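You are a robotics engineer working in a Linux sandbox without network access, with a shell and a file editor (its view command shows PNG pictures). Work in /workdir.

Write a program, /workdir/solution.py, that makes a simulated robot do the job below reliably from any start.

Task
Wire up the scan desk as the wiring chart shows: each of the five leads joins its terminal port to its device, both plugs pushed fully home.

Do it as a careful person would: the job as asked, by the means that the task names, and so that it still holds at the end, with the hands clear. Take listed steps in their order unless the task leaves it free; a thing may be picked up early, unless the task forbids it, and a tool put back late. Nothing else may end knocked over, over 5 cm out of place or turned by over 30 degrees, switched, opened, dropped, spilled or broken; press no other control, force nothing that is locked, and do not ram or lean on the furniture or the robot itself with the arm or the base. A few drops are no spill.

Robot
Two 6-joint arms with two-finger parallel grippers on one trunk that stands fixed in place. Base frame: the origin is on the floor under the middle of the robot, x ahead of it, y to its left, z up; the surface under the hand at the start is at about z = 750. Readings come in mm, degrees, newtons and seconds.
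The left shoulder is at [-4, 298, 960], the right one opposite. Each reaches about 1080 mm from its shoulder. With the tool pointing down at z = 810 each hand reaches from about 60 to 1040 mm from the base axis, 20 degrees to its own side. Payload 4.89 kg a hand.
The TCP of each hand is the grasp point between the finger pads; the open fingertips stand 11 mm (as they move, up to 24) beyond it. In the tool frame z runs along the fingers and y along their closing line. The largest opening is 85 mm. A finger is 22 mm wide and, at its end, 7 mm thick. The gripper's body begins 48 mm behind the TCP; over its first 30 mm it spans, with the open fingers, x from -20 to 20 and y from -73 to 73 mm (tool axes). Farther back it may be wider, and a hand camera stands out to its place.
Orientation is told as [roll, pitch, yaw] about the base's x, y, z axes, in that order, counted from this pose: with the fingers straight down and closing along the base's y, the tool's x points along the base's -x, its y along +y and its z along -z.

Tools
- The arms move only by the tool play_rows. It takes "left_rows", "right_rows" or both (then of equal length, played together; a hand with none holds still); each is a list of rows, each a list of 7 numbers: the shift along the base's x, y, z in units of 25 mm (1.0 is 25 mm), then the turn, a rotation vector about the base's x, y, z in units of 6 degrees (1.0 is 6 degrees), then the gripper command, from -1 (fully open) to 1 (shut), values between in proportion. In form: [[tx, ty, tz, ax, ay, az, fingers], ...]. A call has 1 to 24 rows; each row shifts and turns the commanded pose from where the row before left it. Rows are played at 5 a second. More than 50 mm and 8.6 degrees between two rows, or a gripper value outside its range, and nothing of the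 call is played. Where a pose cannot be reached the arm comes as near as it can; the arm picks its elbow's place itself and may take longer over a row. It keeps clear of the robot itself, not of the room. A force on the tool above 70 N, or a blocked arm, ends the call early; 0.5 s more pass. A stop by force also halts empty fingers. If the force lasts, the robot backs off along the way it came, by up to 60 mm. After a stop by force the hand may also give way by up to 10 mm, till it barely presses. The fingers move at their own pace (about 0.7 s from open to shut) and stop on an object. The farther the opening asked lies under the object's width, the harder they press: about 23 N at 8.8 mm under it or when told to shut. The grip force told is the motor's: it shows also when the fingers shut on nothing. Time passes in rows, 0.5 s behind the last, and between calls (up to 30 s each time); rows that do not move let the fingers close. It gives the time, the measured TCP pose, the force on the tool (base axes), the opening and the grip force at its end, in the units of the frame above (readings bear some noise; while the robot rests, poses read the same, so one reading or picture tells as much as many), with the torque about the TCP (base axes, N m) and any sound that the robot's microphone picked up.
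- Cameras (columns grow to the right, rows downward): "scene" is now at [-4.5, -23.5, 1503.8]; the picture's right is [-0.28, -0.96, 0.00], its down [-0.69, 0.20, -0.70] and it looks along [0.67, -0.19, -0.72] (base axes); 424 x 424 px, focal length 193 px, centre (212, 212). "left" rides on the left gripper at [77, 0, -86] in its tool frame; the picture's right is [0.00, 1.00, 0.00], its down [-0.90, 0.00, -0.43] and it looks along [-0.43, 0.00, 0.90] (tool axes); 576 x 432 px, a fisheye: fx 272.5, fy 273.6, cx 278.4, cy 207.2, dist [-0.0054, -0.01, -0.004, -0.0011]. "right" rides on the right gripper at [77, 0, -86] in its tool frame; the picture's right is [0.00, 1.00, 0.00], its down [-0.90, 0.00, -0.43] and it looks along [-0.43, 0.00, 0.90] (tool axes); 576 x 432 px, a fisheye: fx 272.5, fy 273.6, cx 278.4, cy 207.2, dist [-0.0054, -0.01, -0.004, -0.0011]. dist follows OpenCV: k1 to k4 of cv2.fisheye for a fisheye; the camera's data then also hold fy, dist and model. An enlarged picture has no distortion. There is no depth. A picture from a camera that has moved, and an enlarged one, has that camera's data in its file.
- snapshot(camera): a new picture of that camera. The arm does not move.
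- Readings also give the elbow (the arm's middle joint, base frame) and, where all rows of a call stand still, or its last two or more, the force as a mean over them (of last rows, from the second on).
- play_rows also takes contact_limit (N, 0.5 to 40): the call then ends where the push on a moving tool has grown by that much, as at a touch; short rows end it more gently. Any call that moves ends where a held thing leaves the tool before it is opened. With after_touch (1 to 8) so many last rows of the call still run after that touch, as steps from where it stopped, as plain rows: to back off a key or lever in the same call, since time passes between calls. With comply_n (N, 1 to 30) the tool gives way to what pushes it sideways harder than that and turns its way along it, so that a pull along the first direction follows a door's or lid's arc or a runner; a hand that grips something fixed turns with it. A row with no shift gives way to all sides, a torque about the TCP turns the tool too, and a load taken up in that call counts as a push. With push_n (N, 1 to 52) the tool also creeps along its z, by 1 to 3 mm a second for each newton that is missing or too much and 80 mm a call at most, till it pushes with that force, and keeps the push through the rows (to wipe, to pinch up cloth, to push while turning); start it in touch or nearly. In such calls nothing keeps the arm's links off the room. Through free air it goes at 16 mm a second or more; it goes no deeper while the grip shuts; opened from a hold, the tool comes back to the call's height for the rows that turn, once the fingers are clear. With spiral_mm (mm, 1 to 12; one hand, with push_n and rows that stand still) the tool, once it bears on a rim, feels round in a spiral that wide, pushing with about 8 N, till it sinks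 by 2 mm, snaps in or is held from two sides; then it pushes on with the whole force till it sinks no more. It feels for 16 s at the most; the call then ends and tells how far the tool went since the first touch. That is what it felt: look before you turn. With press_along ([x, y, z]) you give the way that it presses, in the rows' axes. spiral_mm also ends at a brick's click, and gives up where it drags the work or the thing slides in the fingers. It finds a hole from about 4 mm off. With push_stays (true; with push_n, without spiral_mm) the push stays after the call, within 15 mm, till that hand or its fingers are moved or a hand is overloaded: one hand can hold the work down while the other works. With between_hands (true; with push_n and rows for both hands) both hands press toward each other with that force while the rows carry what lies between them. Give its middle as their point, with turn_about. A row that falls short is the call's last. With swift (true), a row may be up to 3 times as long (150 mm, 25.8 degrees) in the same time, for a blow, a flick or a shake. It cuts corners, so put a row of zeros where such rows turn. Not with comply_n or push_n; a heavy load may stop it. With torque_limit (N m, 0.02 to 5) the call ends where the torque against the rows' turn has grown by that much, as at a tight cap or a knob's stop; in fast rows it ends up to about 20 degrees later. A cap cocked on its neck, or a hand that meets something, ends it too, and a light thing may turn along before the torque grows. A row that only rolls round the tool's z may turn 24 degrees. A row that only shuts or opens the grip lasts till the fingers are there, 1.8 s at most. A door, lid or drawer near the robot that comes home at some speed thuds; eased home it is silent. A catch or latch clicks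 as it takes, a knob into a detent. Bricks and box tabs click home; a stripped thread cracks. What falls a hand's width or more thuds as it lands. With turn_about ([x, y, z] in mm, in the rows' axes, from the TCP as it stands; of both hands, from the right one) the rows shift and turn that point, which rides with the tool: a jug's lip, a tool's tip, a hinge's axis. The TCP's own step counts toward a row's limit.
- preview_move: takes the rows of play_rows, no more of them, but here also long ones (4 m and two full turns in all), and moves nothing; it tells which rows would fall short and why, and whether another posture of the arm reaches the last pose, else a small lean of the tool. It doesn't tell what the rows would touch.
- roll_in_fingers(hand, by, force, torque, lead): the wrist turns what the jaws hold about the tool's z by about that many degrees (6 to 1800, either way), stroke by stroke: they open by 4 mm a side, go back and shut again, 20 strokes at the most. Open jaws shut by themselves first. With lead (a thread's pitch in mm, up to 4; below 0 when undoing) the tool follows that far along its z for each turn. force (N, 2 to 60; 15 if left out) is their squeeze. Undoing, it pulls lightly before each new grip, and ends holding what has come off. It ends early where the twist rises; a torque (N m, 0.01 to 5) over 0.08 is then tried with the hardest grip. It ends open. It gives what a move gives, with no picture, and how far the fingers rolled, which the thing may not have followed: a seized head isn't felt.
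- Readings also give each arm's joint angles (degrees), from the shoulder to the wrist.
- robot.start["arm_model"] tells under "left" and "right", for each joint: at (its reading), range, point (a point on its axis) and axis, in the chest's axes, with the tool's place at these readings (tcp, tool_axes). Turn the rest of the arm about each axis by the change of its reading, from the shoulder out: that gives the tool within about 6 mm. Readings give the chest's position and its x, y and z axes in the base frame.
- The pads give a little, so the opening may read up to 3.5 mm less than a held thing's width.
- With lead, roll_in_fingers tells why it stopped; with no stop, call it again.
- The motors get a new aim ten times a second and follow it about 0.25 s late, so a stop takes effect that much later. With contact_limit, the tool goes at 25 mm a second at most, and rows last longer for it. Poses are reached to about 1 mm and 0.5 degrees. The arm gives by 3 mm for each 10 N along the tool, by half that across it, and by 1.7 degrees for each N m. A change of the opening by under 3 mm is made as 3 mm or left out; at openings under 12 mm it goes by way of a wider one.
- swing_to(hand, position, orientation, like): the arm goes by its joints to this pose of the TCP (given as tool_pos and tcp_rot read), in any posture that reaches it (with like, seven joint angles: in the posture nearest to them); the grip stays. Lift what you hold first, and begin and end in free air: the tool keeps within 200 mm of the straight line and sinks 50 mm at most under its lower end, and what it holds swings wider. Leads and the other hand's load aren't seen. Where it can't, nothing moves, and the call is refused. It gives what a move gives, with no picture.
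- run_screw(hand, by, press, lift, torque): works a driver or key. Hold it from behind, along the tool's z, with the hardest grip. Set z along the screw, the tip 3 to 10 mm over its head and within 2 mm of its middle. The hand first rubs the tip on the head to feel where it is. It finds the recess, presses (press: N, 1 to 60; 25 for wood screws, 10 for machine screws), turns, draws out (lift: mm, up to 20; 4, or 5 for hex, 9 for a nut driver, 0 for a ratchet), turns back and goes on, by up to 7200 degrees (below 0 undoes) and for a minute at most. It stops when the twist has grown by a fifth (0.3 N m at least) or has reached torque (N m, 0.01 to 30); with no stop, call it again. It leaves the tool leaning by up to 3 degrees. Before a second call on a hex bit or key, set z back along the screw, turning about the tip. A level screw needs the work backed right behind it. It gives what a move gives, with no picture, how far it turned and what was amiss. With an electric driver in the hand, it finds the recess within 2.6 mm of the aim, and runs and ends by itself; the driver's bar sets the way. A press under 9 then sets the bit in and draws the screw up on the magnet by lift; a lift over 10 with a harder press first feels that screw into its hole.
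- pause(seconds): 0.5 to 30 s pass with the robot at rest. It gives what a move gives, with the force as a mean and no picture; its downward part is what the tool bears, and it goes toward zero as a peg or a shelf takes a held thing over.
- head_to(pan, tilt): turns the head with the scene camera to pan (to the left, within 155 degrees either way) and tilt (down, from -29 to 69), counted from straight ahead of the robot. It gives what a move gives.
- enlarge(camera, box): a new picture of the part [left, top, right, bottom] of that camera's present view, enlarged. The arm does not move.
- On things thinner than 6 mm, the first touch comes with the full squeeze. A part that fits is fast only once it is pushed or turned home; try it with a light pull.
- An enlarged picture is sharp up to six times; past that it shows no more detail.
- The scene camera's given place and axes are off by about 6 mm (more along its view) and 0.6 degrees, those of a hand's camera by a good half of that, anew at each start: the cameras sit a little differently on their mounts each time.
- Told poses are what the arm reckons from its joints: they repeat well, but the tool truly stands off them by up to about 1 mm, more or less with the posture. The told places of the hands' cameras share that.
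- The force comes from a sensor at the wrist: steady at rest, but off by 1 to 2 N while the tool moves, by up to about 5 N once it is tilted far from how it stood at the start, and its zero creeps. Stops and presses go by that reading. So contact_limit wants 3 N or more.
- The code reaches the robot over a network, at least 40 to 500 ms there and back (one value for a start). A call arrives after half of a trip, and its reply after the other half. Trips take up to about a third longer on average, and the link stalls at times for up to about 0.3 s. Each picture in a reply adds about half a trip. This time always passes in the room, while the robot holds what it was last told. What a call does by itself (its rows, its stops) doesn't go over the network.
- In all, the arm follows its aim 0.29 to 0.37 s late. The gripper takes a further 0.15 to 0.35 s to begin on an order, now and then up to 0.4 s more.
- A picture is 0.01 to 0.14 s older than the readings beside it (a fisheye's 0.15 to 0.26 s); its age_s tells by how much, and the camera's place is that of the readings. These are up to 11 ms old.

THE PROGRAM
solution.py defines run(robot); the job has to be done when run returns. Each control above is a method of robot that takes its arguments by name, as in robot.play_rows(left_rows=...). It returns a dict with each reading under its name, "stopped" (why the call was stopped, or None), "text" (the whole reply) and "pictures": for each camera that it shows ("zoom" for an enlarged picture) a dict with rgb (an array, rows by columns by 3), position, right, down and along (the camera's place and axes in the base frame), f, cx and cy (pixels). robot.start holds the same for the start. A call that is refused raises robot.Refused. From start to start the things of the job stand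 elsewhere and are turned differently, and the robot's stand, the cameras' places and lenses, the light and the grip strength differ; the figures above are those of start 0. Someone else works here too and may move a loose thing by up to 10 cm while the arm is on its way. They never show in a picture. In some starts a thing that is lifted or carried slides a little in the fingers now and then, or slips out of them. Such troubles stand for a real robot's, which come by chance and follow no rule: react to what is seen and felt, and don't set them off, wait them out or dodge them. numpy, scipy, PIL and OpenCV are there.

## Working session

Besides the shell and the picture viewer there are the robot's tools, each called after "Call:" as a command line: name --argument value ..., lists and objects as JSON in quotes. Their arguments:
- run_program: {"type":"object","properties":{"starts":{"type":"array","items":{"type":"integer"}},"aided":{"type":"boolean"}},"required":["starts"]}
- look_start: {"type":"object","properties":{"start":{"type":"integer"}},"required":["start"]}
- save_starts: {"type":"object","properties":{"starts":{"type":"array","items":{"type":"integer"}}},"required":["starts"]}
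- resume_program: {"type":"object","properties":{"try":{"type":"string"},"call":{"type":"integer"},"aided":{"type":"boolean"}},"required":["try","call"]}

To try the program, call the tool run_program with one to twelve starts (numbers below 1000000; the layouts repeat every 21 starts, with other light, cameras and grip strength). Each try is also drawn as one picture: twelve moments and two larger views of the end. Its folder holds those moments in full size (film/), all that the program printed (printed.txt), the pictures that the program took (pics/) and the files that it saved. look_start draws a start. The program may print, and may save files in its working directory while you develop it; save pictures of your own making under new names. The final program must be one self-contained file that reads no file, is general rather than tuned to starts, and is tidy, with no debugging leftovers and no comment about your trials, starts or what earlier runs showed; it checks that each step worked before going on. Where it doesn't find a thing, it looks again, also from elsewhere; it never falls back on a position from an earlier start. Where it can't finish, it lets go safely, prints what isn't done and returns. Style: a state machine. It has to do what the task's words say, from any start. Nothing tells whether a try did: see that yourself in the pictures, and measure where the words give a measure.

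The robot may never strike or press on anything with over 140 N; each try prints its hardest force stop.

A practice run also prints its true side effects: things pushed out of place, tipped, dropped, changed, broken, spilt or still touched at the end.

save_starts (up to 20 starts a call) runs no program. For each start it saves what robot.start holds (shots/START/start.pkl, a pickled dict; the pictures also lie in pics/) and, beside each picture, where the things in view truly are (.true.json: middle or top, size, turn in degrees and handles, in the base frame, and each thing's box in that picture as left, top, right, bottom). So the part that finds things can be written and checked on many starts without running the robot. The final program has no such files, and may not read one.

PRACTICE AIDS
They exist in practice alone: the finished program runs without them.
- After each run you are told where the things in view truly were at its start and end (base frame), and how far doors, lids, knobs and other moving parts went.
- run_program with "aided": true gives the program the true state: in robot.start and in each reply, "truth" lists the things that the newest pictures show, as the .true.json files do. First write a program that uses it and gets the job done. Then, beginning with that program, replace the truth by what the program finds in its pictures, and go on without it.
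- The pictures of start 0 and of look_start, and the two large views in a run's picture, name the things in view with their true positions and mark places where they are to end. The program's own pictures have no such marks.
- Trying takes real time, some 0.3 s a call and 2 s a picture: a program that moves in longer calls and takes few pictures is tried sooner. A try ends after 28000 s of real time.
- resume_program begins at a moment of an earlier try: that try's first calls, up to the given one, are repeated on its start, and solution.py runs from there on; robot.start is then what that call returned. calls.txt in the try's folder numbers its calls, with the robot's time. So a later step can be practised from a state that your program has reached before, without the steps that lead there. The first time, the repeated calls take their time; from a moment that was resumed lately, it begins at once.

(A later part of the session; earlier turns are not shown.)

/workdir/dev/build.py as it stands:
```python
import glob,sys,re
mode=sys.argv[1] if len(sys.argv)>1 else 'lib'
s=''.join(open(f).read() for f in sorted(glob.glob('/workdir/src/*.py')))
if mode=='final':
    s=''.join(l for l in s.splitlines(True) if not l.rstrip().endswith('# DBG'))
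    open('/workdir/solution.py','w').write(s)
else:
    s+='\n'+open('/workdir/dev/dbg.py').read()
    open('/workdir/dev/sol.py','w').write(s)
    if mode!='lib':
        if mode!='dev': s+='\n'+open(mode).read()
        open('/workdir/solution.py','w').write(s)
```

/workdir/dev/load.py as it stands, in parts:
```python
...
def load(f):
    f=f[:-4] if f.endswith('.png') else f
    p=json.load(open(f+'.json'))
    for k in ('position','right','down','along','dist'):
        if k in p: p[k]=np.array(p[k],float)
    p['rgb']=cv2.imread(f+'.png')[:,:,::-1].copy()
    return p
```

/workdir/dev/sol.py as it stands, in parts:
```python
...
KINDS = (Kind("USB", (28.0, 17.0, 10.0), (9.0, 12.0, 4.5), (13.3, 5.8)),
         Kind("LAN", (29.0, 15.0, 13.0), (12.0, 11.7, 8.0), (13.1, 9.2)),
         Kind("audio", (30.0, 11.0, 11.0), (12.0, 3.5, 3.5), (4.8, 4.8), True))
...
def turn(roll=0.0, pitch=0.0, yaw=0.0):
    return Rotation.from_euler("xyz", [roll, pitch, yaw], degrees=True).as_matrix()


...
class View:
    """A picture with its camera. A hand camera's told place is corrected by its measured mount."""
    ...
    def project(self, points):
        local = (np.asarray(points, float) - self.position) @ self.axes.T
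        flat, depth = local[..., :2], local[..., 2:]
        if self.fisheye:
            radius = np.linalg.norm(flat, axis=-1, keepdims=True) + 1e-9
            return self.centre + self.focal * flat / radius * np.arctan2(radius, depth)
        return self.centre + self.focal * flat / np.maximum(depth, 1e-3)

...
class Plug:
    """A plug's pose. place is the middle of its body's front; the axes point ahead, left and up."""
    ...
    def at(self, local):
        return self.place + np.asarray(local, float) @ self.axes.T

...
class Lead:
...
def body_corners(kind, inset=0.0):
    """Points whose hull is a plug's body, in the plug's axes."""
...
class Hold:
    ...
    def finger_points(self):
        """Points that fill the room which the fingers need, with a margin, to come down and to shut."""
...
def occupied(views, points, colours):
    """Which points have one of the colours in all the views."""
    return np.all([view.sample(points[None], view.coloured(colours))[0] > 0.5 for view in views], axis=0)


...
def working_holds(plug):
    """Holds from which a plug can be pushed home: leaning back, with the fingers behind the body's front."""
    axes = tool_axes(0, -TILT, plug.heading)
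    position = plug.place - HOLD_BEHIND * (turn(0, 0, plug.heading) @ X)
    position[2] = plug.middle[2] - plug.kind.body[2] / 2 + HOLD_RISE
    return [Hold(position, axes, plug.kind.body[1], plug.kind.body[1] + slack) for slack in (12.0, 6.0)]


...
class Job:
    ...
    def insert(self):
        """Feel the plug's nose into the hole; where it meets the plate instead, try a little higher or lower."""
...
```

```bash
cd /workdir && ls runs runs/013_start3 && grep -v '^    \.' runs/013_start3/log.txt | cut -c1-260 | head -150
```

```text
runs:
002_start1
004_start0
005_start0
005_start1
005_start10
005_start11
005_start2
005_start3
005_start4
005_start5
005_start6
005_start7
005_start8
005_start9
006_start0
007_start0
008_start0
010_start0
010_start21
010_start42
010_start63
011_start0
011_start12
011_start15
011_start18
012_start0
012_start12
012_start15
012_start18
013_start3

runs/013_start3:
calls.txt
film
film.png
log.txt
pics
printed.txt
solution.py
views.pkl
== survey None
== measure None
mounts [0.6 -4.1 1.6 -0.2 0.2 -0.3] [-1.7 2.2 -0.3 -0.1 0.1 0.2] errors [0.7 0.8 0.8] x [914.3 914.5 914.5 914.3 914.3 914.5 914.4 914.2 914.1 914.1] y [123.6 -21.4 -141.6 -186.8 -231.8 -276.7 -321.6 -411.6 -518.7 -643.8] z [792.4 792.3 792.4 792.5 792.4 792.3
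== read_chart None
chart [2.0 1.0 3.0 0.0 4.0 7.0 5.0 8.0 6.0 9.0] [98.2 94.3 94.7 94.1 94.0 92.0 96.9 95.8 93.9 93.6] [(-135.09075927734375, 0.7018027901649475), (132.52842712402344, 0.585025429725647), (1.5185508728027344, 0.760972797870636), (40.10593795776367, 0.863314628601
== overview None
   1 0.96 (794.2 -139.2 755.0 | 0.0 0.0 20.0)
   1 0.96 (838.0 -65.0 755.0 | 0.0 0.0 4.0)
   1 0.93 (839.0 -65.0 755.0 | 0.0 0.0 4.0)
   3 0.94 (860.0 -234.0 755.0 | 0.0 0.0 4.0)
   3 0.94 (852.7 -169.1 755.0 | 0.0 0.0 12.0)
   4 0.93 (855.5 -314.0 756.5 | 0.0 0.0 -4.0)
   4 0.89 (851.5 -379.0 756.5 | 0.0 0.0 -4.0)
   4 0.88 (852.5 -380.0 756.5 | 0.0 0.0 -4.0)
   4 0.86 (855.5 -314.0 756.5 | 0.0 0.0 -4.0)
   4 0.59 (802.1 -370.0 756.5 | 0.0 0.0 164.0)
   4 0.53 (800.6 -371.0 756.5 | 0.0 0.0 172.0)
   2 0.90 (863.0 64.0 755.0 | 0.0 0.0 -4.0)
   2 0.87 (851.7 -3.9 755.0 | 0.0 0.0 -12.0)
   2 0.86 (851.7 -3.9 755.0 | 0.0 0.0 -12.0)
   5 0.92 (788.1 -620.1 755.5 | 0.0 0.0 -20.0)
   5 0.90 (805.7 -554.1 755.5 | 0.0 0.0 -12.0)
   5 0.64 (736.6 -603.9 755.5 | 0.0 0.0 164.0)
== choose None
== inspect 1
   wide 23 ['(833.0 -59.0 755.0 | 0.0 0.0 4.0)', '(787.2 -134.2 755.0 | 0.0 0.0 20.0)']
   fit 24 (833.0 -58.0 755.7 | 1.4 -0.4 7.9) 0.89
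      truth blue plug err [-0.3 -1.0 0.6] hd 8.00 tilt 90 [750.0, 760.0]
   cover [] [np.int64(0), np.int64(0)] [np.True_, np.True_]
== take 1
   cover [] [np.int64(0), np.int64(0)] [np.True_, np.True_]
   hover 25 (832.6 -57.8 755.2 | 1.3 0.5 7.7) 0.90
== carry 1
== aim 1
   held 26 guess (890.7 -20.9 791.5 | 0.0 0.0 -0.2) fit (892.0 -20.9 790.8 | 0.0 0.6 0.9) 0.66
      truth blue plug err [0.5 -1.2 -0.1] hd 0.00 tilt 91 [786.0, 796.0]
   hole 0.98 [-0.0 -0.3 0.4]
   tight (891.0 -20.9 791.5 | 0.0 0.2 0.9) 0.69
== insert 1
   off [-2.2 0.3 -0.9] rise 0.00
   nose [-0.6 0.9 -0.5]
   held 27 guess (904.9 -20.8 792.2 | -0.1 -0.2 0.1) fit (905.9 -20.3 792.0 | -0.1 -0.9 1.0) 0.71
      truth blue plug err [0.4 -0.5 -0.2] hd -1.00 tilt 92 [786.0, 798.0]
   off [-2.9 0.4 0.3] rise 1.00
   nose [1.9 0.2 0.2]
   held 28 guess (907.4 -21.5 793.0 | 0.5 0.6 0.2) fit (908.4 -21.3 792.2 | 0.5 -0.1 1.1) 0.70
      truth blue plug err [0.9 -0.5 -0.8] hd -1.00 tilt 91 [787.0, 798.0]
   off [-3.7 -0.8 -0.4] rise -1.00
   nose [0.7 0.0 -0.1]
   held 29 guess (906.2 -21.6 792.6 | -0.1 -0.3 -0.3) fit (907.3 -21.4 792.0 | -0.1 -0.9 0.5) 0.72
      truth blue plug err [0.8 -0.5 -0.2] hd -1.00 tilt 92 [786.0, 798.0]
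   off [-2.3 -0.1 1.9] rise 2.00
   nose [1.6 0.0 0.6]
   held 30 guess (907.1 -21.6 793.3 | 0.0 0.1 -0.2) fit (907.9 -21.4 792.4 | 0.0 0.4 0.6) 0.73
      truth blue plug err [0.4 -1.5 -0.5] hd -1.00 tilt 91 [788.0, 798.0]
   off [-3.3 -0.0 -0.5] rise -2.00
   nose [-0.3 -0.5 0.4]
   held 31 guess (905.2 -22.3 793.1 | -0.1 -0.3 0.3) fit (906.3 -22.2 792.1 | -0.1 -0.1 1.0) 0.73
      truth blue plug err [0.8 -1.4 -0.9] hd -1.00 tilt 91 [787.0, 798.0]
   off [-3.7 -0.3 2.1] rise 3.00
   nose [2.2 0.7 0.5]
   held 32 guess (907.8 -20.9 793.2 | -0.1 -0.1 -0.1) fit (908.7 -21.1 792.6 | -0.1 0.8 0.7) 0.73
      truth blue plug err [0.2 -1.2 -0.2] hd -1.00 tilt 90 [788.0, 798.0]
   off [-3.3 -0.8 -1.4] rise -3.00
   nose [0.7 -0.1 -0.0]
   held 33 guess (906.2 -21.7 792.7 | 0.0 0.1 -0.2) fit (907.2 -21.6 792.1 | 0.0 -0.1 0.6) 0.72
      truth blue plug err [0.7 -0.7 -0.9] hd -1.00 tilt 91 [787.0, 798.0]
!! the plug doesn't go into the hole
== recover 1
== choose 1
== inspect 1
   wide 34 ['(856.1 -22.9 755.0 | 0.0 0.0 -4.0)', '(805.8 -148.8 755.0 | 0.0 0.0 -12.0)']
   fit 35 (855.9 -22.1 755.4 | 1.5 0.3 -2.3) 0.89
      truth blue plug err [-0.6 -1.6 0.5] hd -3.00 tilt 90 [750.0, 760.0]
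   cover [] [np.int64(406), np.int64(288)] [np.True_, np.True_]
== shift_plug 1
   holds [np.int64(197), np.int64(246), np.int64(153), np.int64(319), np.int64(109), np.int64(370), np.int64(72), np.int64(405), np.int64(37), np.int64(407), np.int64(10), np.int64(386), np.int64(147), np.int64(197), np.int64(101), np.int64(250), np.int64(68),
   spot 33.08 (855.9 -42.1 755.0 | 0.0 0.0 0.0)
   hover 36 (856.1 -22.1 755.2 | 1.5 0.6 -2.7) 0.90
== inspect 1
   wide 37 ['(855.8 -44.1 755.0 | 0.0 0.0 -4.0)', '(805.6 -149.1 755.0 | 0.0 0.0 -12.0)']
   fit 38 (855.8 -42.8 755.7 | 1.6 0.3 -0.6) 0.89
      truth blue plug err [-0.7 -0.6 0.7] hd -1.00 tilt 90 [750.0, 760.0]
   cover [] [np.int64(12), np.int64(12)] [np.True_, np.True_]
== shift_plug 1
   holds [np.int64(0), np.int64(0), np.int64(0), np.int64(0), np.int64(0), np.int64(4), np.int64(0), np.int64(10), np.int64(0), np.int64(18), np.int64(0), np.int64(21), np.int64(0), np.int64(0), np.int64(0), np.int64(1), np.int64(0), np.int64(7), np.int64(0), 
   spot 33.97 (855.8 -42.8 755.0 | 0.0 0.0 0.0)
   hover 39 (856.1 -42.8 755.4 | 1.6 0.9 -0.7) 0.90
== inspect 1
   wide 40 ['(856.8 -44.7 755.0 | 0.0 0.0 -4.0)', '(806.5 -148.7 755.0 | 0.0 0.0 -12.0)']
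   fit 41 (856.7 -43.0 756.1 | 1.7 0.3 0.1) 0.89
      truth blue plug err [-0.8 -1.1 1.1] hd 0.00 tilt 90 [750.0, 760.0]
   cover [] [np.int64(9), np.int64(9)] [np.True_, np.True_]
== shift_plug 1
   holds [np.int64(0), np.int64(0), np.int64(0), np.int64(0), np.int64(0), np.int64(4), np.int64(0), np.int64(9), np.int64(0), np.int64(13), np.int64(0), np.int64(18), np.int64(0), np.int64(0), np.int64(0), np.int64(0), np.int64(0), np.int64(6), np.int64(0), n
   spot 33.99 (856.7 -43.0 755.0 | 0.0 0.0 0.0)
   hover 42 (857.0 -43.3 755.8 | 1.7 0.9 0.1) 0.90
== inspect 1
   wide 43 ['(856.7 -46.0 755.0 | 0.0 0.0 -4.0)', '(806.4 -148.9 755.0 | 0.0 0.0 -12.0)']
   fit 44 (856.7 -44.8 755.4 | 1.9 0.3 0.1) 0.89
      truth blue plug err [-0.8 -0.8 0.4] hd 0.00 tilt 90 [750.0, 760.0]
   cover [] [np.int64(7), np.int64(7)] [np.True_, np.True_]
== shift_plug 1
   holds [np.int64(0), np.int64(0), np.int64(0), np.int64(0), np.int64(0), np.int64(2), np.int64(0), np.int64(5), np.int64(0), np.int64(9), np.int64(0), np.int64(12), np.int64(0), np.int64(0), np.int64(0), np.int64(0), np.int64(0), np.int64(5), np.int64(0), np
   spot 34.00 (856.7 -44.8 755.0 | 0.0 0.0 0.0)
   hover 45 (856.9 -44.8 755.1 | 1.8 0.8 0.1) 0.90
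== inspect 1
   wide 46 ['(856.6 -46.8 755.0 | 0.0 0.0 -4.0)', '(806.4 -149.7 755.0 | 0.0 0.0 -12.0)']
   fit 47 (856.5 -45.9 756.0 | 2.2 0.2 -0.8) 0.89
      truth blue plug err [-1.0 -0.7 1.0] hd -1.00 tilt 90 [750.0, 760.0]
   cover [] [np.int64(5), np.int64(5)] [np.True_, np.True_]
== shift_plug 1
!! the plug can't be laid free
== recover 1
== choose 1
== inspect 2
   wide 48 ['(806.4 -148.7 755.0 | 0.0 0.0 -12.0)', '(857.6 -43.8 755.0 | 0.0 0.0 4.0)']
   fit 49 (806.6 -149.9 754.5 | 1.3 -0.3 -13.5) 0.89
      truth blue plug err [-0.5 -1.5 -0.6] hd -14.00 tilt 90 [750.0, 760.0]
   cover [] [np.int64(65), np.int64(65)] [np.True_, np.True_]
== shift_plug 2
   holds [np.int64(30), np.int64(39), np.int64(25), np.int64(51), np.int64(39), np.int64(52), np.int64(82), np.int64(57), np.int64(137), np.int64(64), np.int64(208), np.int64(72), np.int64(276), np.int64(32), np.int64(42), np.int64(27), np.int64(48), np.int64(
   spot 32.53 (796.6 -129.9 755.0 | 0.0 0.0 -25.0)
   hover 50 (807.4 -150.0 754.5 | 1.2 -0.1 -13.6) 0.90
== inspect 2
   wide 51 ['(794.3 -133.5 755.0 | 0.0 0.0 -28.0)', '(857.9 -46.9 755.0 | 0.0 0.0 -4.0)']
   fit 52 (794.1 -132.8 755.3 | -0.0 0.0 -26.7) 0.89
      truth blue plug err [0.1 -1.2 0.3] hd -27.00 tilt 90 [750.0, 760.0]
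   cover [] [np.int64(0), np.int64(0)] [np.True_, np.True_]
== take 2
   cover [] [np.int64(0), np.int64(0)] [np.True_, np.True_]
   hover 53 (794.1 -132.6 754.9 | -0.0 0.9 -26.8) 0.89
== carry 2
== aim 2
   held 54 guess (889.6 -141.8 791.6 | -0.4 0.1 -0.0) fit (890.7 -141.7 791.6 | -0.4 -0.1 0.7) 0.67
      truth blue plug err [1.2 -0.9 -0.5] hd 0.00 tilt 91 [786.0, 797.0]
   hole 0.98 [-0.0 -0.0 0.5]
   tight (890.5 -141.7 791.7 | -0.4 0.1 0.7) 0.67
== insert 2
   off [-3.3 -0.2 0.1] rise 0.00
   nose [2.4 0.3 -0.3]
   held 55 guess (907.9 -141.4 792.6 | -0.3 0.1 0.3) fit (907.4 -141.1 792.6 | -0.3 -0.2 1.1) 0.71
      truth blue plug err [-0.1 -0.4 -0.5] hd -1.00 tilt 91 [787.0, 798.0]
   off [-2.5 -0.3 0.5] rise 1.00
   nose [1.9 0.2 -0.3]
   held 56 guess (907.4 -141.5 792.6 | 0.2 0.1 -0.2) fit (907.1 -141.5 792.6 | 0.2 -0.0 0.7) 0.72
      truth blue plug err [0.6 -0.6 -0.4] hd -1.00 tilt 91 [787.0, 798.0]
   off [-3.0 -0.4 -0.3] rise -1.00
   nose [1.2 -1.0 -0.3]
   held 57 guess (906.7 -142.6 792.6 | 0.2 0.1 -0.3) fit (906.3 -142.4 792.6 | 0.2 -0.1 0.6) 0.72
```

View /workdir/start0/pics/000_scene.png

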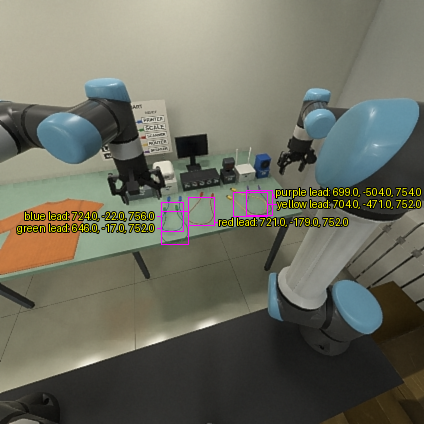

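```bash
cd /workdir && grep -v '^    \.' runs/013_start3/log.txt | grep -v -E '^   (off|nose|held)|truth' | sed 's/np.int64//g; s/np\.//g; s/[()]//g' | cut -c1-200 | sed -n '95,330p'
```

```text
== carry 2
== aim 2
   hole 0.98 [-0.0 -0.0 0.5]
   tight 890.5 -141.7 791.7 | -0.4 0.1 0.7 0.67
== insert 2
!! the plug doesn't go into the hole
== recover 2
== choose 2
== inspect 2
   wide 62 ['854.3 -142.5 755.0 | 0.0 0.0 -4.0', '857.3 -45.5 755.0 | 0.0 0.0 -4.0']
   fit 63 854.2 -142.6 755.5 | 3.5 -1.0 -2.5 0.89
   cover [] [623, 456] [True_, True_]
== shift_plug 2
   holds [353, 413, 277, 481, 207, 523, 145, 537, 93, 535, 55, 507, 271, 349, 205, 413, 142, 465, 90, 500, 49, 512, 23, 512, 221, 179, 143, 92, 55, 24, 9, 3, 1, 0, 0, 1, 4, 8, 14, 19, 24, 29, 24] take
   spot 33.07 854.2 -122.6 755.0 | 0.0 0.0 0.0
   hover 64 854.7 -143.0 755.5 | 3.5 -1.0 -2.7 0.35
!! the plug is no longer where it was
== recover 2
== choose 2
== inspect 4
   wide 65 ['846.7 -167.1 755.0 | 0.0 0.0 12.0', '853.0 -229.0 755.0 | 0.0 0.0 4.0']
   fit 66 846.9 -167.4 755.3 | 1.0 -0.2 11.8 0.90
   cover [] [467, 365] [True_, True_]
== shift_plug 4
   holds [415, 397, 449, 370, 469, 332, 476, 289, 452, 240, 408, 194, 360, 359, 348, 373, 334, 373, 309, 355, 281, 316, 236, 273, 197, 233, 99, 73, 54, 36, 22, 16, 16, 17, 18, 22, 22, 25, 28, 32, 36, 
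   spot 32.51 836.9 -187.4 755.0 | 0.0 0.0 0.0
   hover 67 846.8 -167.2 755.1 | 1.0 0.3 11.4 0.44
== inspect 4
   wide 68 ['835.9 -183.4 755.0 | 0.0 0.0 4.0', '852.9 -228.4 755.0 | 0.0 0.0 4.0']
   fit 69 836.3 -184.0 754.5 | 0.8 -0.1 3.0 0.89
   cover [] [147, 147] [True_, True_]
== shift_plug 4
   holds [77, 107, 54, 125, 33, 138, 11, 138, 0, 136, 0, 139, 0, 96, 128, 62, 147, 25, 158, 9, 174, 2, 186, 0, 184, 0, 30, 15, 10, 5, 3, 0, 1, 3, 6, 6, 13, 19, 19, 27, 29, 31, 34, 32, 25] take -2.00 [
   spot 33.45 836.3 -194.0 755.0 | 0.0 0.0 0.0
   hover 70 836.6 -183.8 754.4 | 0.8 0.2 2.8 0.90
== inspect 4
   wide 71 ['853.3 -229.0 755.0 | 0.0 0.0 4.0', '836.3 -194.0 755.0 | 0.0 0.0 4.0']
   fit 72 836.3 -195.0 755.4 | 0.8 -0.2 0.8 0.89
   cover [] [186, 180] [True_, True_]
== shift_plug 4
   holds [96, 114, 58, 133, 30, 139, 19, 150, 20, 162, 23, 161, 23, 102, 140, 61, 170, 28, 191, 17, 205, 13, 219, 11, 222, 12, 62, 44, 34, 22, 13, 7, 4, 2, 0, 0, 3, 9, 9, 16, 18, 25, 29, 25, 26] take 
   spot 33.96 836.3 -195.0 755.0 | 0.0 0.0 0.0
   hover 73 836.4 -194.7 755.3 | 0.8 0.1 0.6 0.38
!! the plug is no longer where it was
== recover 4
== choose 4
== inspect 4
   wide 74 ['853.2 -228.2 755.0 | 0.0 0.0 4.0', '836.2 -194.2 755.0 | 0.0 0.0 4.0']
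   fit 75 836.4 -195.0 755.3 | 0.4 -0.5 0.8 0.89
   cover [] [175, 170] [True_, True_]
== shift_plug 4
   holds [91, 109, 55, 125, 27, 134, 17, 149, 19, 158, 21, 157, 21, 97, 130, 59, 162, 28, 181, 15, 204, 11, 212, 9, 211, 9, 72, 47, 33, 23, 11, 8, 4, 1, 0, 1, 4, 9, 12, 18, 20, 28, 31, 28, 27] take -6
   spot 33.96 836.4 -195.0 755.0 | 0.0 0.0 0.0
   hover 76 836.4 -194.5 755.2 | 0.5 -0.1 0.6 0.39
!! the plug is no longer where it was
== recover 4
== choose 4
== inspect 7
   wide 77 ['853.2 -228.2 755.0 | 0.0 0.0 4.0', '836.2 -193.2 755.0 | 0.0 0.0 4.0']
   fit 78 852.8 -227.3 755.6 | 2.8 0.5 7.3 0.88
   cover [] [110, 95] [True_, True_]
== shift_plug 7
   holds [2, 7, 2, 23, 2, 55, 2, 81, 1, 100, 0, 112, 0, 10, 0, 26, 0, 53, 1, 84, 0, 118, 0, 141, 158, 144, 120, 82, 55, 39, 27, 20, 14, 10, 3, 2, 0, 0, 0, 0, 0, 0, 0] take -14.00 [838.9 -229.1 776.0] 
   spot 33.64 852.8 -227.3 755.0 | 0.0 0.0 0.0
   hover 79 853.1 -228.0 755.4 | 2.6 0.8 7.1 0.91
== inspect 7
   wide 80 ['852.8 -229.3 755.0 | 0.0 0.0 -4.0', '835.8 -192.3 755.0 | 0.0 0.0 4.0']
   fit 81 853.1 -228.0 755.4 | 1.0 -0.1 0.3 0.89
   cover [] [98, 65] [True_, True_]
== shift_plug 7
   holds [9, 11, 5, 18, 3, 32, 1, 68, 0, 95, 0, 114, 0, 5, 6, 2, 13, 1, 30, 0, 53, 0, 80, 0, 99, 0, 140, 138, 130, 96, 71, 56, 39, 30, 24, 22, 15, 10, 4, 1, 0, 0, 0, 0, 0] take -5.00 [848.1 -228.1 775
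   spot 33.99 853.1 -228.0 755.0 | 0.0 0.0 0.0
   hover 82 853.1 -228.2 755.2 | 0.9 0.3 0.1 0.90
== inspect 7
   wide 83 ['853.0 -228.1 755.0 | 0.0 0.0 4.0', '836.0 -193.1 755.0 | 0.0 0.0 4.0']
   fit 84 852.9 -229.1 755.6 | -0.1 -0.3 0.9 0.89
   cover [] [109, 93] [True_, True_]
== shift_plug 7
   holds [2, 8, 2, 21, 1, 43, 0, 69, 0, 103, 0, 121, 0, 0, 4, 0, 16, 0, 48, 0, 75, 0, 94, 0, 111, 0, 182, 176, 152, 101, 65, 51, 31, 26, 28, 24, 18, 13, 6, 5, 1, 0, 0, 0, 0] take -14.00 [838.9 -229.3 
   spot 33.96 852.9 -229.1 755.0 | 0.0 0.0 0.0
   hover 85 853.1 -228.9 755.3 | -0.1 0.3 0.8 0.90
== inspect 7
   wide 86 ['852.8 -232.1 755.0 | 0.0 0.0 -4.0', '836.8 -193.1 755.0 | 0.0 0.0 4.0']
   fit 87 852.5 -230.4 755.1 | 1.6 0.5 0.5 0.88
   cover [] [60, 55] [True_, True_]
== shift_plug 7
   holds [0, 0, 0, 2, 0, 18, 0, 42, 0, 63, 0, 77, 0, 0, 0, 0, 3, 0, 13, 0, 32, 0, 55, 0, 76, 0, 119, 118, 116, 78, 61, 52, 36, 25, 18, 18, 13, 6, 1, 0, 0, 0, 0, 0, 0] take -14.00 [838.5 -230.5 775.5] 
   spot 33.97 852.5 -230.4 755.0 | 0.0 0.0 0.0
   hover 88 853.1 -230.1 755.0 | 1.5 0.8 0.6 0.90
== inspect 7
   wide 89 ['852.5 -232.3 755.0 | 0.0 0.0 -4.0', '836.5 -192.4 755.0 | 0.0 0.0 4.0']
   fit 90 853.0 -231.7 754.3 | 1.4 -0.3 0.3 0.89
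   cover [] [47, 47] [True_, True_]
== shift_plug 7
!! the plug can't be laid free
== recover 7
== choose 7
== inspect 7
   wide 91 ['852.0 -232.8 755.0 | 0.0 0.0 -4.0', '836.0 -192.8 755.0 | 0.0 0.0 4.0']
   fit 92 852.1 -231.6 756.0 | 1.1 0.3 0.1 0.89
   cover [] [47, 47] [True_, True_]
== shift_plug 7
   holds [0, 0, 0, 1, 0, 12, 0, 33, 0, 51, 0, 64, 0, 0, 0, 0, 1, 0, 10, 0, 28, 0, 49, 0, 79, 0, 89, 91, 87, 63, 49, 35, 30, 19, 13, 10, 5, 3, 0, 0, 0, 0, 0, 0, 0] take -20.00 [832.1 -231.6 776.3] 0.00
   spot 34.00 852.1 -231.6 755.0 | 0.0 0.0 0.0
   hover 93 852.0 -231.5 755.6 | 1.1 0.9 0.1 0.90
== inspect 7
   wide 94 ['852.1 -234.6 755.0 | 0.0 0.0 -4.0', '836.1 -192.6 755.0 | 0.0 0.0 4.0']
   fit 95 852.4 -233.1 754.9 | 1.4 -0.2 0.5 0.89
   cover [] [41, 41] [True_, True_]
== shift_plug 7
   holds [0, 0, 0, 2, 0, 11, 0, 30, 0, 48, 0, 61, 0, 0, 0, 0, 2, 0, 9, 0, 23, 0, 49, 0, 78, 0, 90, 89, 90, 64, 45, 34, 32, 18, 12, 11, 7, 3, 0, 0, 0, 0, 0, 0, 0] take -20.00 [832.4 -233.2 775.3] 0.00
   spot 33.98 852.4 -233.1 755.0 | 0.0 0.0 0.0
   hover 96 852.5 -233.1 754.7 | 1.3 0.3 0.4 0.90
== inspect 7
   wide 97 ['852.4 -236.0 755.0 | 0.0 0.0 -4.0', '836.4 -192.1 755.0 | 0.0 0.0 4.0']
   fit 98 852.5 -235.1 755.0 | 1.0 -0.1 0.0 0.89
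   cover [] [31, 31] [True_, True_]
== shift_plug 7
   holds [0, 0, 0, 0, 0, 6, 0, 21, 0, 37, 0, 49, 0, 0, 0, 0, 0, 0, 4, 0, 16, 0, 38, 0, 61, 0, 71, 67, 70, 51, 37, 26, 20, 12, 7, 5, 2, 1, 0, 0, 0, 0, 0, 0, 0] take -20.00 [832.5 -235.1 775.3] 0.00
   spot 34.00 852.5 -235.1 755.0 | 0.0 0.0 0.0
   hover 99 852.8 -235.2 754.7 | 1.0 0.5 0.0 0.90
== inspect 7
   wide 100 ['853.5 -238.1 755.0 | 0.0 0.0 -4.0', '836.5 -192.1 755.0 | 0.0 0.0 4.0']
   fit 101 853.2 -237.1 754.7 | 1.1 -0.3 -0.2 0.89
   cover [] [21, 21] [True_, True_]
== shift_plug 7
   holds [0, 0, 0, 0, 0, 1, 0, 7, 0, 24, 0, 34, 0, 0, 0, 0, 0, 0, 1, 0, 9, 0, 27, 0, 42, 0, 50, 48, 51, 38, 25, 21, 12, 5, 2, 2, 1, 0, 0, 0, 0, 0, 0, 0, 1] take -20.00 [833.2 -237.0 775.3] 0.00
   spot 33.99 853.2 -237.1 755.0 | 0.0 0.0 0.0
   hover 102 853.6 -237.3 754.6 | 1.1 0.2 -0.2 0.90
== inspect 7
   wide 103 ['853.2 -241.1 755.0 | 0.0 0.0 -4.0', '836.2 -193.1 755.0 | 0.0 0.0 4.0']
   fit 104 853.3 -239.5 755.1 | 0.8 -0.6 0.1 0.89
   cover [] [16, 16] [True_, True_]
== shift_plug 7
!! the plug can't be laid free
== recover 7
== choose 7
== inspect 5
   wide 105 ['847.5 -307.0 756.5 | 0.0 0.0 -4.0', '843.5 -373.0 756.5 | 0.0 0.0 -4.0']
   fit 106 847.5 -307.4 756.8 | 0.8 -0.2 -4.1 0.82
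   cover [] [0, 0] [True_, True_]
== take 5
   cover [] [0, 0] [True_, True_]
   hover 107 847.2 -307.1 756.8 | 0.7 -0.2 -4.0 0.84
== carry 5
== aim 5
   hole 0.70 [-0.0 -2.1 0.3]
   tight 886.7 -278.8 789.4 | 0.1 0.4 0.8 0.64
== insert 5
!! the plug doesn't go into the hole
== recover 5
== choose 5
== inspect 5
   wide 116 ['853.1 -279.3 756.5 | 0.0 0.0 -4.0', '844.1 -372.3 756.5 | 0.0 0.0 -4.0']
   fit 117 852.7 -278.6 756.8 | 0.9 -0.1 -0.9 0.81
   cover [] [4, 4] [True_, True_]
== shift_plug 5
   holds [0, 0, 0, 0, 0, 0, 0, 0, 0, 0, 4, 0, 11, 0, 0, 0, 0, 0, 0, 0, 0, 0, 0, 5, 0, 16, 16, 17, 17, 14, 13, 8, 4, 2, 1, 1, 0, 1, 4, 9, 15, 17, 23, 23, 23] take -9.00 [843.7 -278.5 775.5] 0.00
   spot 33.56 852.7 -288.6 756.5 | 0.0 0.0 0.0
   hover 118 852.9 -278.5 756.8 | 0.8 -0.1 -1.1 0.84
== inspect 5
   wide 119 ['852.7 -289.6 756.5 | 0.0 0.0 -4.0', '843.7 -372.6 756.5 | 0.0 0.0 -4.0']
   fit 120 852.2 -288.5 757.2 | 0.7 -0.5 0.2 0.80
   cover [] [0, 0] [True_, True_]
== take 5
   cover [] [0, 0] [True_, True_]
   hover 121 852.1 -288.5 757.0 | 0.7 -0.3 -0.0 0.82
== carry 5
== aim 5
   hole 0.90 [-0.0 -0.1 0.4]
== insert 5
== press 5
   pressed nose [14.1 1.0 -1.6]
== choose 5
== inspect 8
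   wide 124 ['843.7 -372.6 756.5 | 0.0 0.0 -4.0']
   fit 125 843.4 -373.1 756.3 | -0.0 -0.1 -4.5 0.82
   cover [] [0, 0] [True_, True_]
== take 8
   cover [] [0, 0] [True_, True_]
   hover 126 843.4 -373.2 756.1 | -0.0 0.2 -4.5 0.84
== carry 8
== aim 8
   hole 0.80 [0.0 0.1 1.2]
== insert 8
== press 8
   pressed nose [14.4 0.7 -2.5]
== choose 8
== inspect 0
   wide 131 ['857.0 70.0 755.0 | 0.0 0.0 -4.0', '846.7 4.1 755.0 | 0.0 0.0 -12.0']
   fit 132 857.6 68.6 753.5 | -4.8 3.3 -10.1 0.76
   cover [] [0, 0] [True_, True_]
== take 0
   cover [] [0, 0] [True_, True_]
   hover 133 858.0 68.8 753.4 | -4.3 3.1 -9.2 0.90
== carry 0
== aim 0
   hole 0.98 [0.0 0.2 0.2]
== insert 0
== press 0
   pressed nose [3.8 -1.4 0.6]
!! the plug did not snap home
== recover 0
== choose 0
== inspect 0
   wide 136 ['852.0 123.3 755.0 | 0.0 0.0 4.0', '846.8 4.4 755.0 | 0.0 0.0 -12.0']
   fit 137 853.2 121.6 753.5 | -2.2 0.4 -0.5 0.63
   cover [] [0, 0] [True_, True_]
== take 0
   cover [] [0, 0] [True_, True_]
   hover 138 853.9 122.1 753.3 | -2.0 0.7 -0.2 0.90
== carry 0
== aim 0
   hole 0.99 [0.0 0.3 0.2]
   tight 890.6 122.8 792.5 | -0.1 -0.1 -0.2 0.87
== insert 0
== press 0
   pressed nose [11.3 -0.3 -1.3]
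== choose 0
== inspect 3
   wide 141 ['847.8 3.4 755.0 | 0.0 0.0 -12.0']
   fit 142 847.0 5.2 755.1 | 2.1 1.8 -8.7 0.71
   cover [] [5, 5] [True_, True_]
== shift_plug 3
   holds [0, 2, 0, 3, 0, 4, 0, 5, 0, 5, 0, 6, 0, 0, 2, 0, 7, 0, 10, 0, 14, 0, 17, 0, 16, 0, 3, 2, 0, 0, 0, 0, 0, 0, 0, 0, 0, 0, 0, 0, 0, 1, 1, 2, 1] take -14.00 [833.2 7.3 775.8] 0.00
   spot 33.57 847.0 5.2 755.0 | 0.0 0.0 0.0
   hover 143 847.4 5.5 754.7 | 1.8 2.3 -8.9 0.91
== inspect 3
   wide 144 ['848.0 3.2 755.0 | 0.0 0.0 -4.0']
   fit 145 848.6 2.0 754.4 | -5.5 0.5 -6.5 0.74
   cover [] [6, 6] [True_, True_]
== shift_plug 3
   holds [1, 3, 0, 6, 0, 8, 0, 11, 0, 12, 0, 15, 0, 1, 4, 0, 7, 0, 12, 0, 15, 0, 18, 0, 22, 0, 7, 3, 2, 0, 0, 0, 0, 0, 0, 0, 0, 0, 0, 0, 2, 5, 5, 5, 5] take -14.00 [834.7 3.6 775.3] 0.00
   spot 33.68 848.6 2.0 755.0 | 0.0 0.0 0.0
   hover 146 848.5 1.9 754.3 | -5.2 0.6 -6.4 0.91
== inspect 3
```

View /workdir/runs/013_start3/film.png

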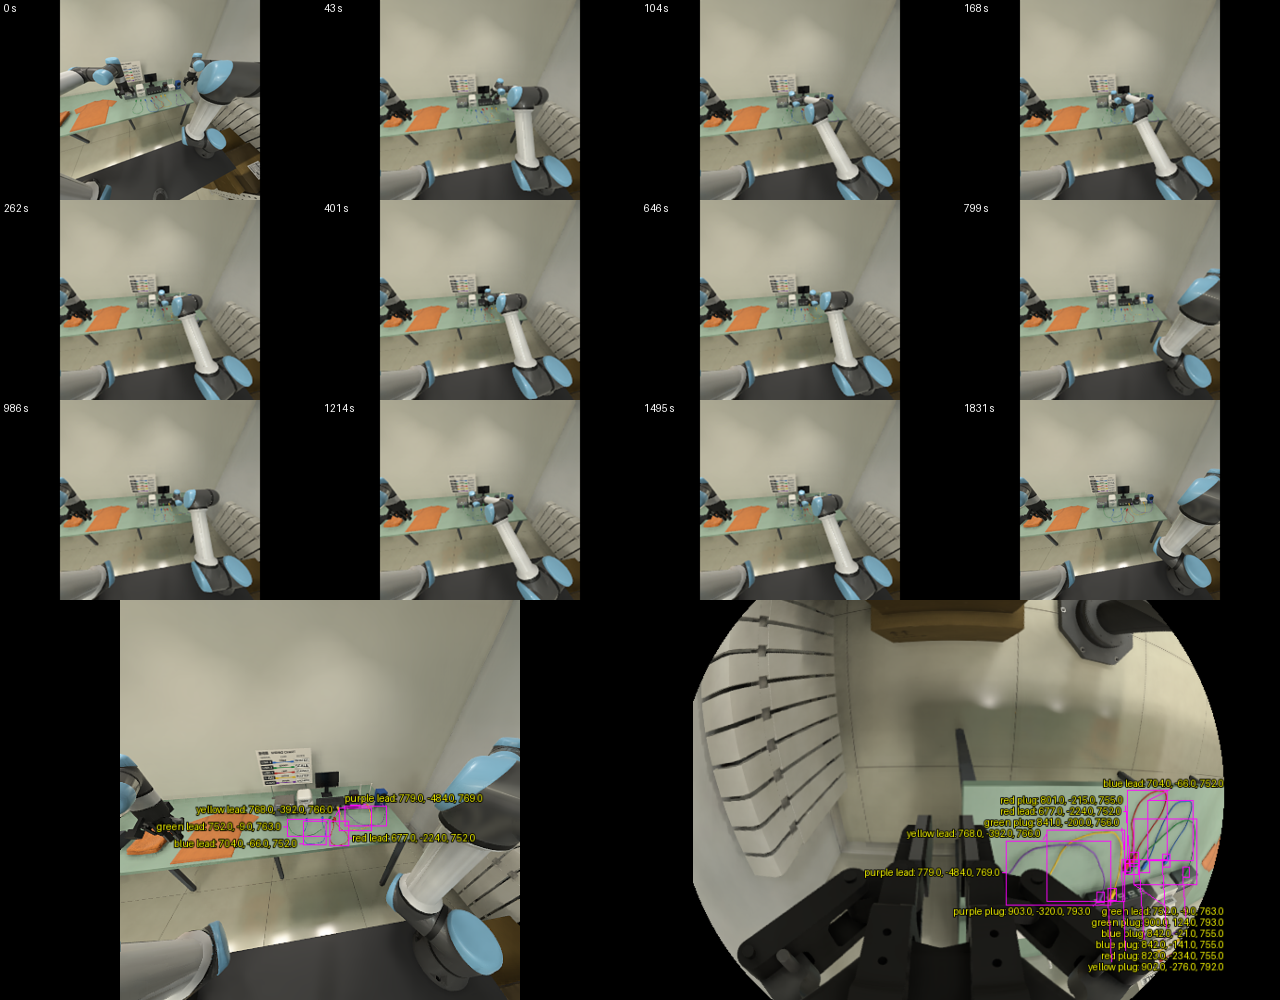

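```bash
cd /workdir && ls runs/013_start3/pics | head -20; ls runs/013_start3/pics | wc -l; cat runs/013_start3/pics/$(ls runs/013_start3/pics | grep zoom.json | head -1); head -30 runs/013_start3/calls.txt | cut -c1-150; cat dev/t6.py
```

```text
000_left.json
000_left.png
000_right.json
000_right.png
000_scene.json
000_scene.png
002_scene.json
002_scene.png
005_zoom.json
005_zoom.png
006_zoom.json
006_zoom.png
008_zoom.json
008_zoom.png
009_zoom.json
009_zoom.png
010_zoom.json
010_zoom.png
012_zoom.json
012_zoom.png
662
{"position": [6.0, -12.9, 1520.6], "right": [-0.1381, -0.9904, 0.0], "down": [-0.5675, 0.0791, -0.8196], "along": [0.8117, -0.1132, -0.573], "f": 920.8, "cx": 464.7, "cy": 23.2, "age_s": 0.017}1 1.2 s head_to
2 1.4 s snapshot
3 4.1 s play_rows
4 6.1 s play_rows
5 6.3 s enlarge
6 6.5 s enlarge
7 6.7 s enlarge
8 7.1 s enlarge
9 7.4 s enlarge
10 11.4 s play_rows
11 11.5 s enlarge
12 14.1 s play_rows
13 14.2 s enlarge
14 17.4 s play_rows
15 17.5 s enlarge
16 20.1 s play_rows
17 20.3 s enlarge
18 21.8 s play_rows
19 21.9 s enlarge
20 26.1 s play_rows
21 29.3 s play_rows
22 29.5 s enlarge
23 32.0 s play_rows
24 32.2 s enlarge
25 35.4 s play_rows
26 35.5 s enlarge
27 37.9 s play_rows
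28 38.0 s enlarge
29 40.4 s play_rows
30 40.5 s enlarge
import sys,time; sys.path.insert(0,'/workdir/dev')
from sol import *; from load import load
np.set_printoptions(precision=2,suppress=True,linewidth=200)
for s in (15,18):
    for p,side,vs in dbg_load(f'/workdir/runs/012_start{s}/plugs.pkl')[0]:
        v=vs[1]; h,S,V=v.hsv(); c=v.size//2
        box=S[c[1]-120:c[1]+120,c[0]-120:c[0]+120]; m=box>0.6*np.percentile(box,95)
        print(s,p['name'],'hue',np.percentile(wrap(h[c[1]-120:c[1]+120,c[0]-120:c[0]+120][m]),[5,50,95]),'S',np.percentile(box[m],[10,50,95]),'desk S',np.percentile(S,[50,85]))
for s in range(12):
    d=f'/workdir/runs/005_start{s}/pics/'
    v=View(load(d+'007_zoom')); view=View(load(d+'006_zoom'))
    v.desk_colour=view.desk_colour=v.median_colour(grid(np.array([750,-100,750.]),X,Y,(250,400),5))
    bars=chart_bars(view); S=view.hsv()[1]; r=[]
    for a,b,h in bars:
        q=(a+(b-a)*np.linspace(0,1,100)[:,None]).round().astype(int); r.append(np.percentile(S[q[:,1],q[:,0]],90))
    h,S,V=v.hsv(); l=[]
    for _,_,hh in bars[:3]:
        m=(np.abs(wrap(h-hh))<24)&(S>0.25)&(V>0.15); m[:170]=0; l.append((round(float(np.percentile(S[m],90)),2),round(float(np.median(wrap(h[m]-hh))))))
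    print(s,np.array(r),l)
```

```bash
cd /workdir && cat > dev/rv.py <<'EOF'
# helpers: views of a run by number
import sys,glob,pickle,re,ast; sys.path.insert(0,'/workdir/dev')
from sol import *
np.set_printoptions(precision=2,suppress=True,linewidth=200)
class Run:
    def __init__(s,name):
        s.d='/workdir/runs/'+name+'/'; s.v=pickle.load(open(s.d+'views.pkl','rb'))
        s.files=sorted(glob.glob(s.d+'pics/*_zoom.png'),key=lambda f:int(f.split('/')[-1].split('_')[0]))
        s.log=open(s.d+'log.txt').read().split('\n')
        l=[x for x in s.log if x.startswith('chart')][-1]
        s.colours=ast.literal_eval(l[l.index('[('):])
    def file(s,n): return s.files[n-1]
    def view(s,n):
        v=View.__new__(View); v.__dict__.update(s.v[n]); v._hsv=None; v._masks={}; v.rgb=cv2.imread(s.files[n-1])[:,:,::-1].copy(); return v
    def lead(s,row):
        c=s.colours; return Lead(row+1,c[row],c[:row]+c[row+1:],KINDS[max(row-2,0)],[])
def plug_of(kind,t):
    a=[float(x) for x in re.findall(r'-?\d+\.\d+',t)]
    return Plug(kind,np.array(a[:3]),turn(*a[3:6]))
def draw(v,plug,im,col=(0,255,255)):
    px=v.project(plug.at(body_corners(plug.kind))); cv2.polylines(im,[cv2.convexHull((px*16).astype(np.int32))],True,col,1,cv2.LINE_AA,4)
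def dots(v,pts,im,col):
    for p in v.project(pts): cv2.circle(im,(int(p[0]),int(p[1])),1,col,-1)
def sheet(ims,cols,out,scale=1):
    H=max(i.shape[0] for i in ims); W=max(i.shape[1] for i in ims)
    ims=[cv2.copyMakeBorder(np.ascontiguousarray(i),0,H-i.shape[0],0,W-i.shape[1],0) for i in ims]
    while len(ims)%cols: ims.append(np.zeros_like(ims[0]))
    im=np.vstack([np.hstack(ims[i:i+cols]) for i in range(0,len(ims),cols)])
    cv2.imwrite(out,cv2.resize(im,None,fx=scale,fy=scale,interpolation=cv2.INTER_AREA)[:,:,::-1])
EOF
python dev/build.py lib && cat > /tmp/a.py <<'EOF'
import sys; sys.path.insert(0,'/workdir/dev')
from rv import *
r=Run('013_start3'); print(len(r.files),len(r.v))
ims=[]
for row,a,t in ((0,37,'855.8 -42.8 755.7 | 1.6 0.3 -0.6'),(2,83,'852.9 -229.1 755.6 | -0.1 -0.3 0.9'),(2,65,'846.9 -167.4 755.3 | 1.0 -0.2 11.8')):
    lead=r.lead(row); p=plug_of(lead.kind,t); vs=[r.view(a),r.view(a+1)]
    h=working_holds(p)[0]; pts=h.finger_points(); o=occupied(vs,pts,lead.colours); print(o.sum(),np.percentile((pts[o]-p.place)@p.axes,[0,50,100],axis=0))
    for v in vs+[r.view(a+2)]:
        im=v.rgb.copy(); draw(v,p,im); dots(v,pts[o],im,(255,255,0)); ims.append(im[::-1,::-1])
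sheet(ims,3,'/tmp/o.png')
EOF
python /tmp/a.py
```

```text
327 327
12 [[-42.96  17.7   38.75]
 [-38.27  19.18  43.01]
 [-34.19  20.74  44.35]]
107 [[-42.51  10.42   3.03]
 [-35.45  14.93  35.66]
 [-18.94  28.49  45.08]]
467 [[-42.59  10.7   -2.51]
 [-16.6   17.1   19.31]
 [ -1.79  28.8   48.21]]
```

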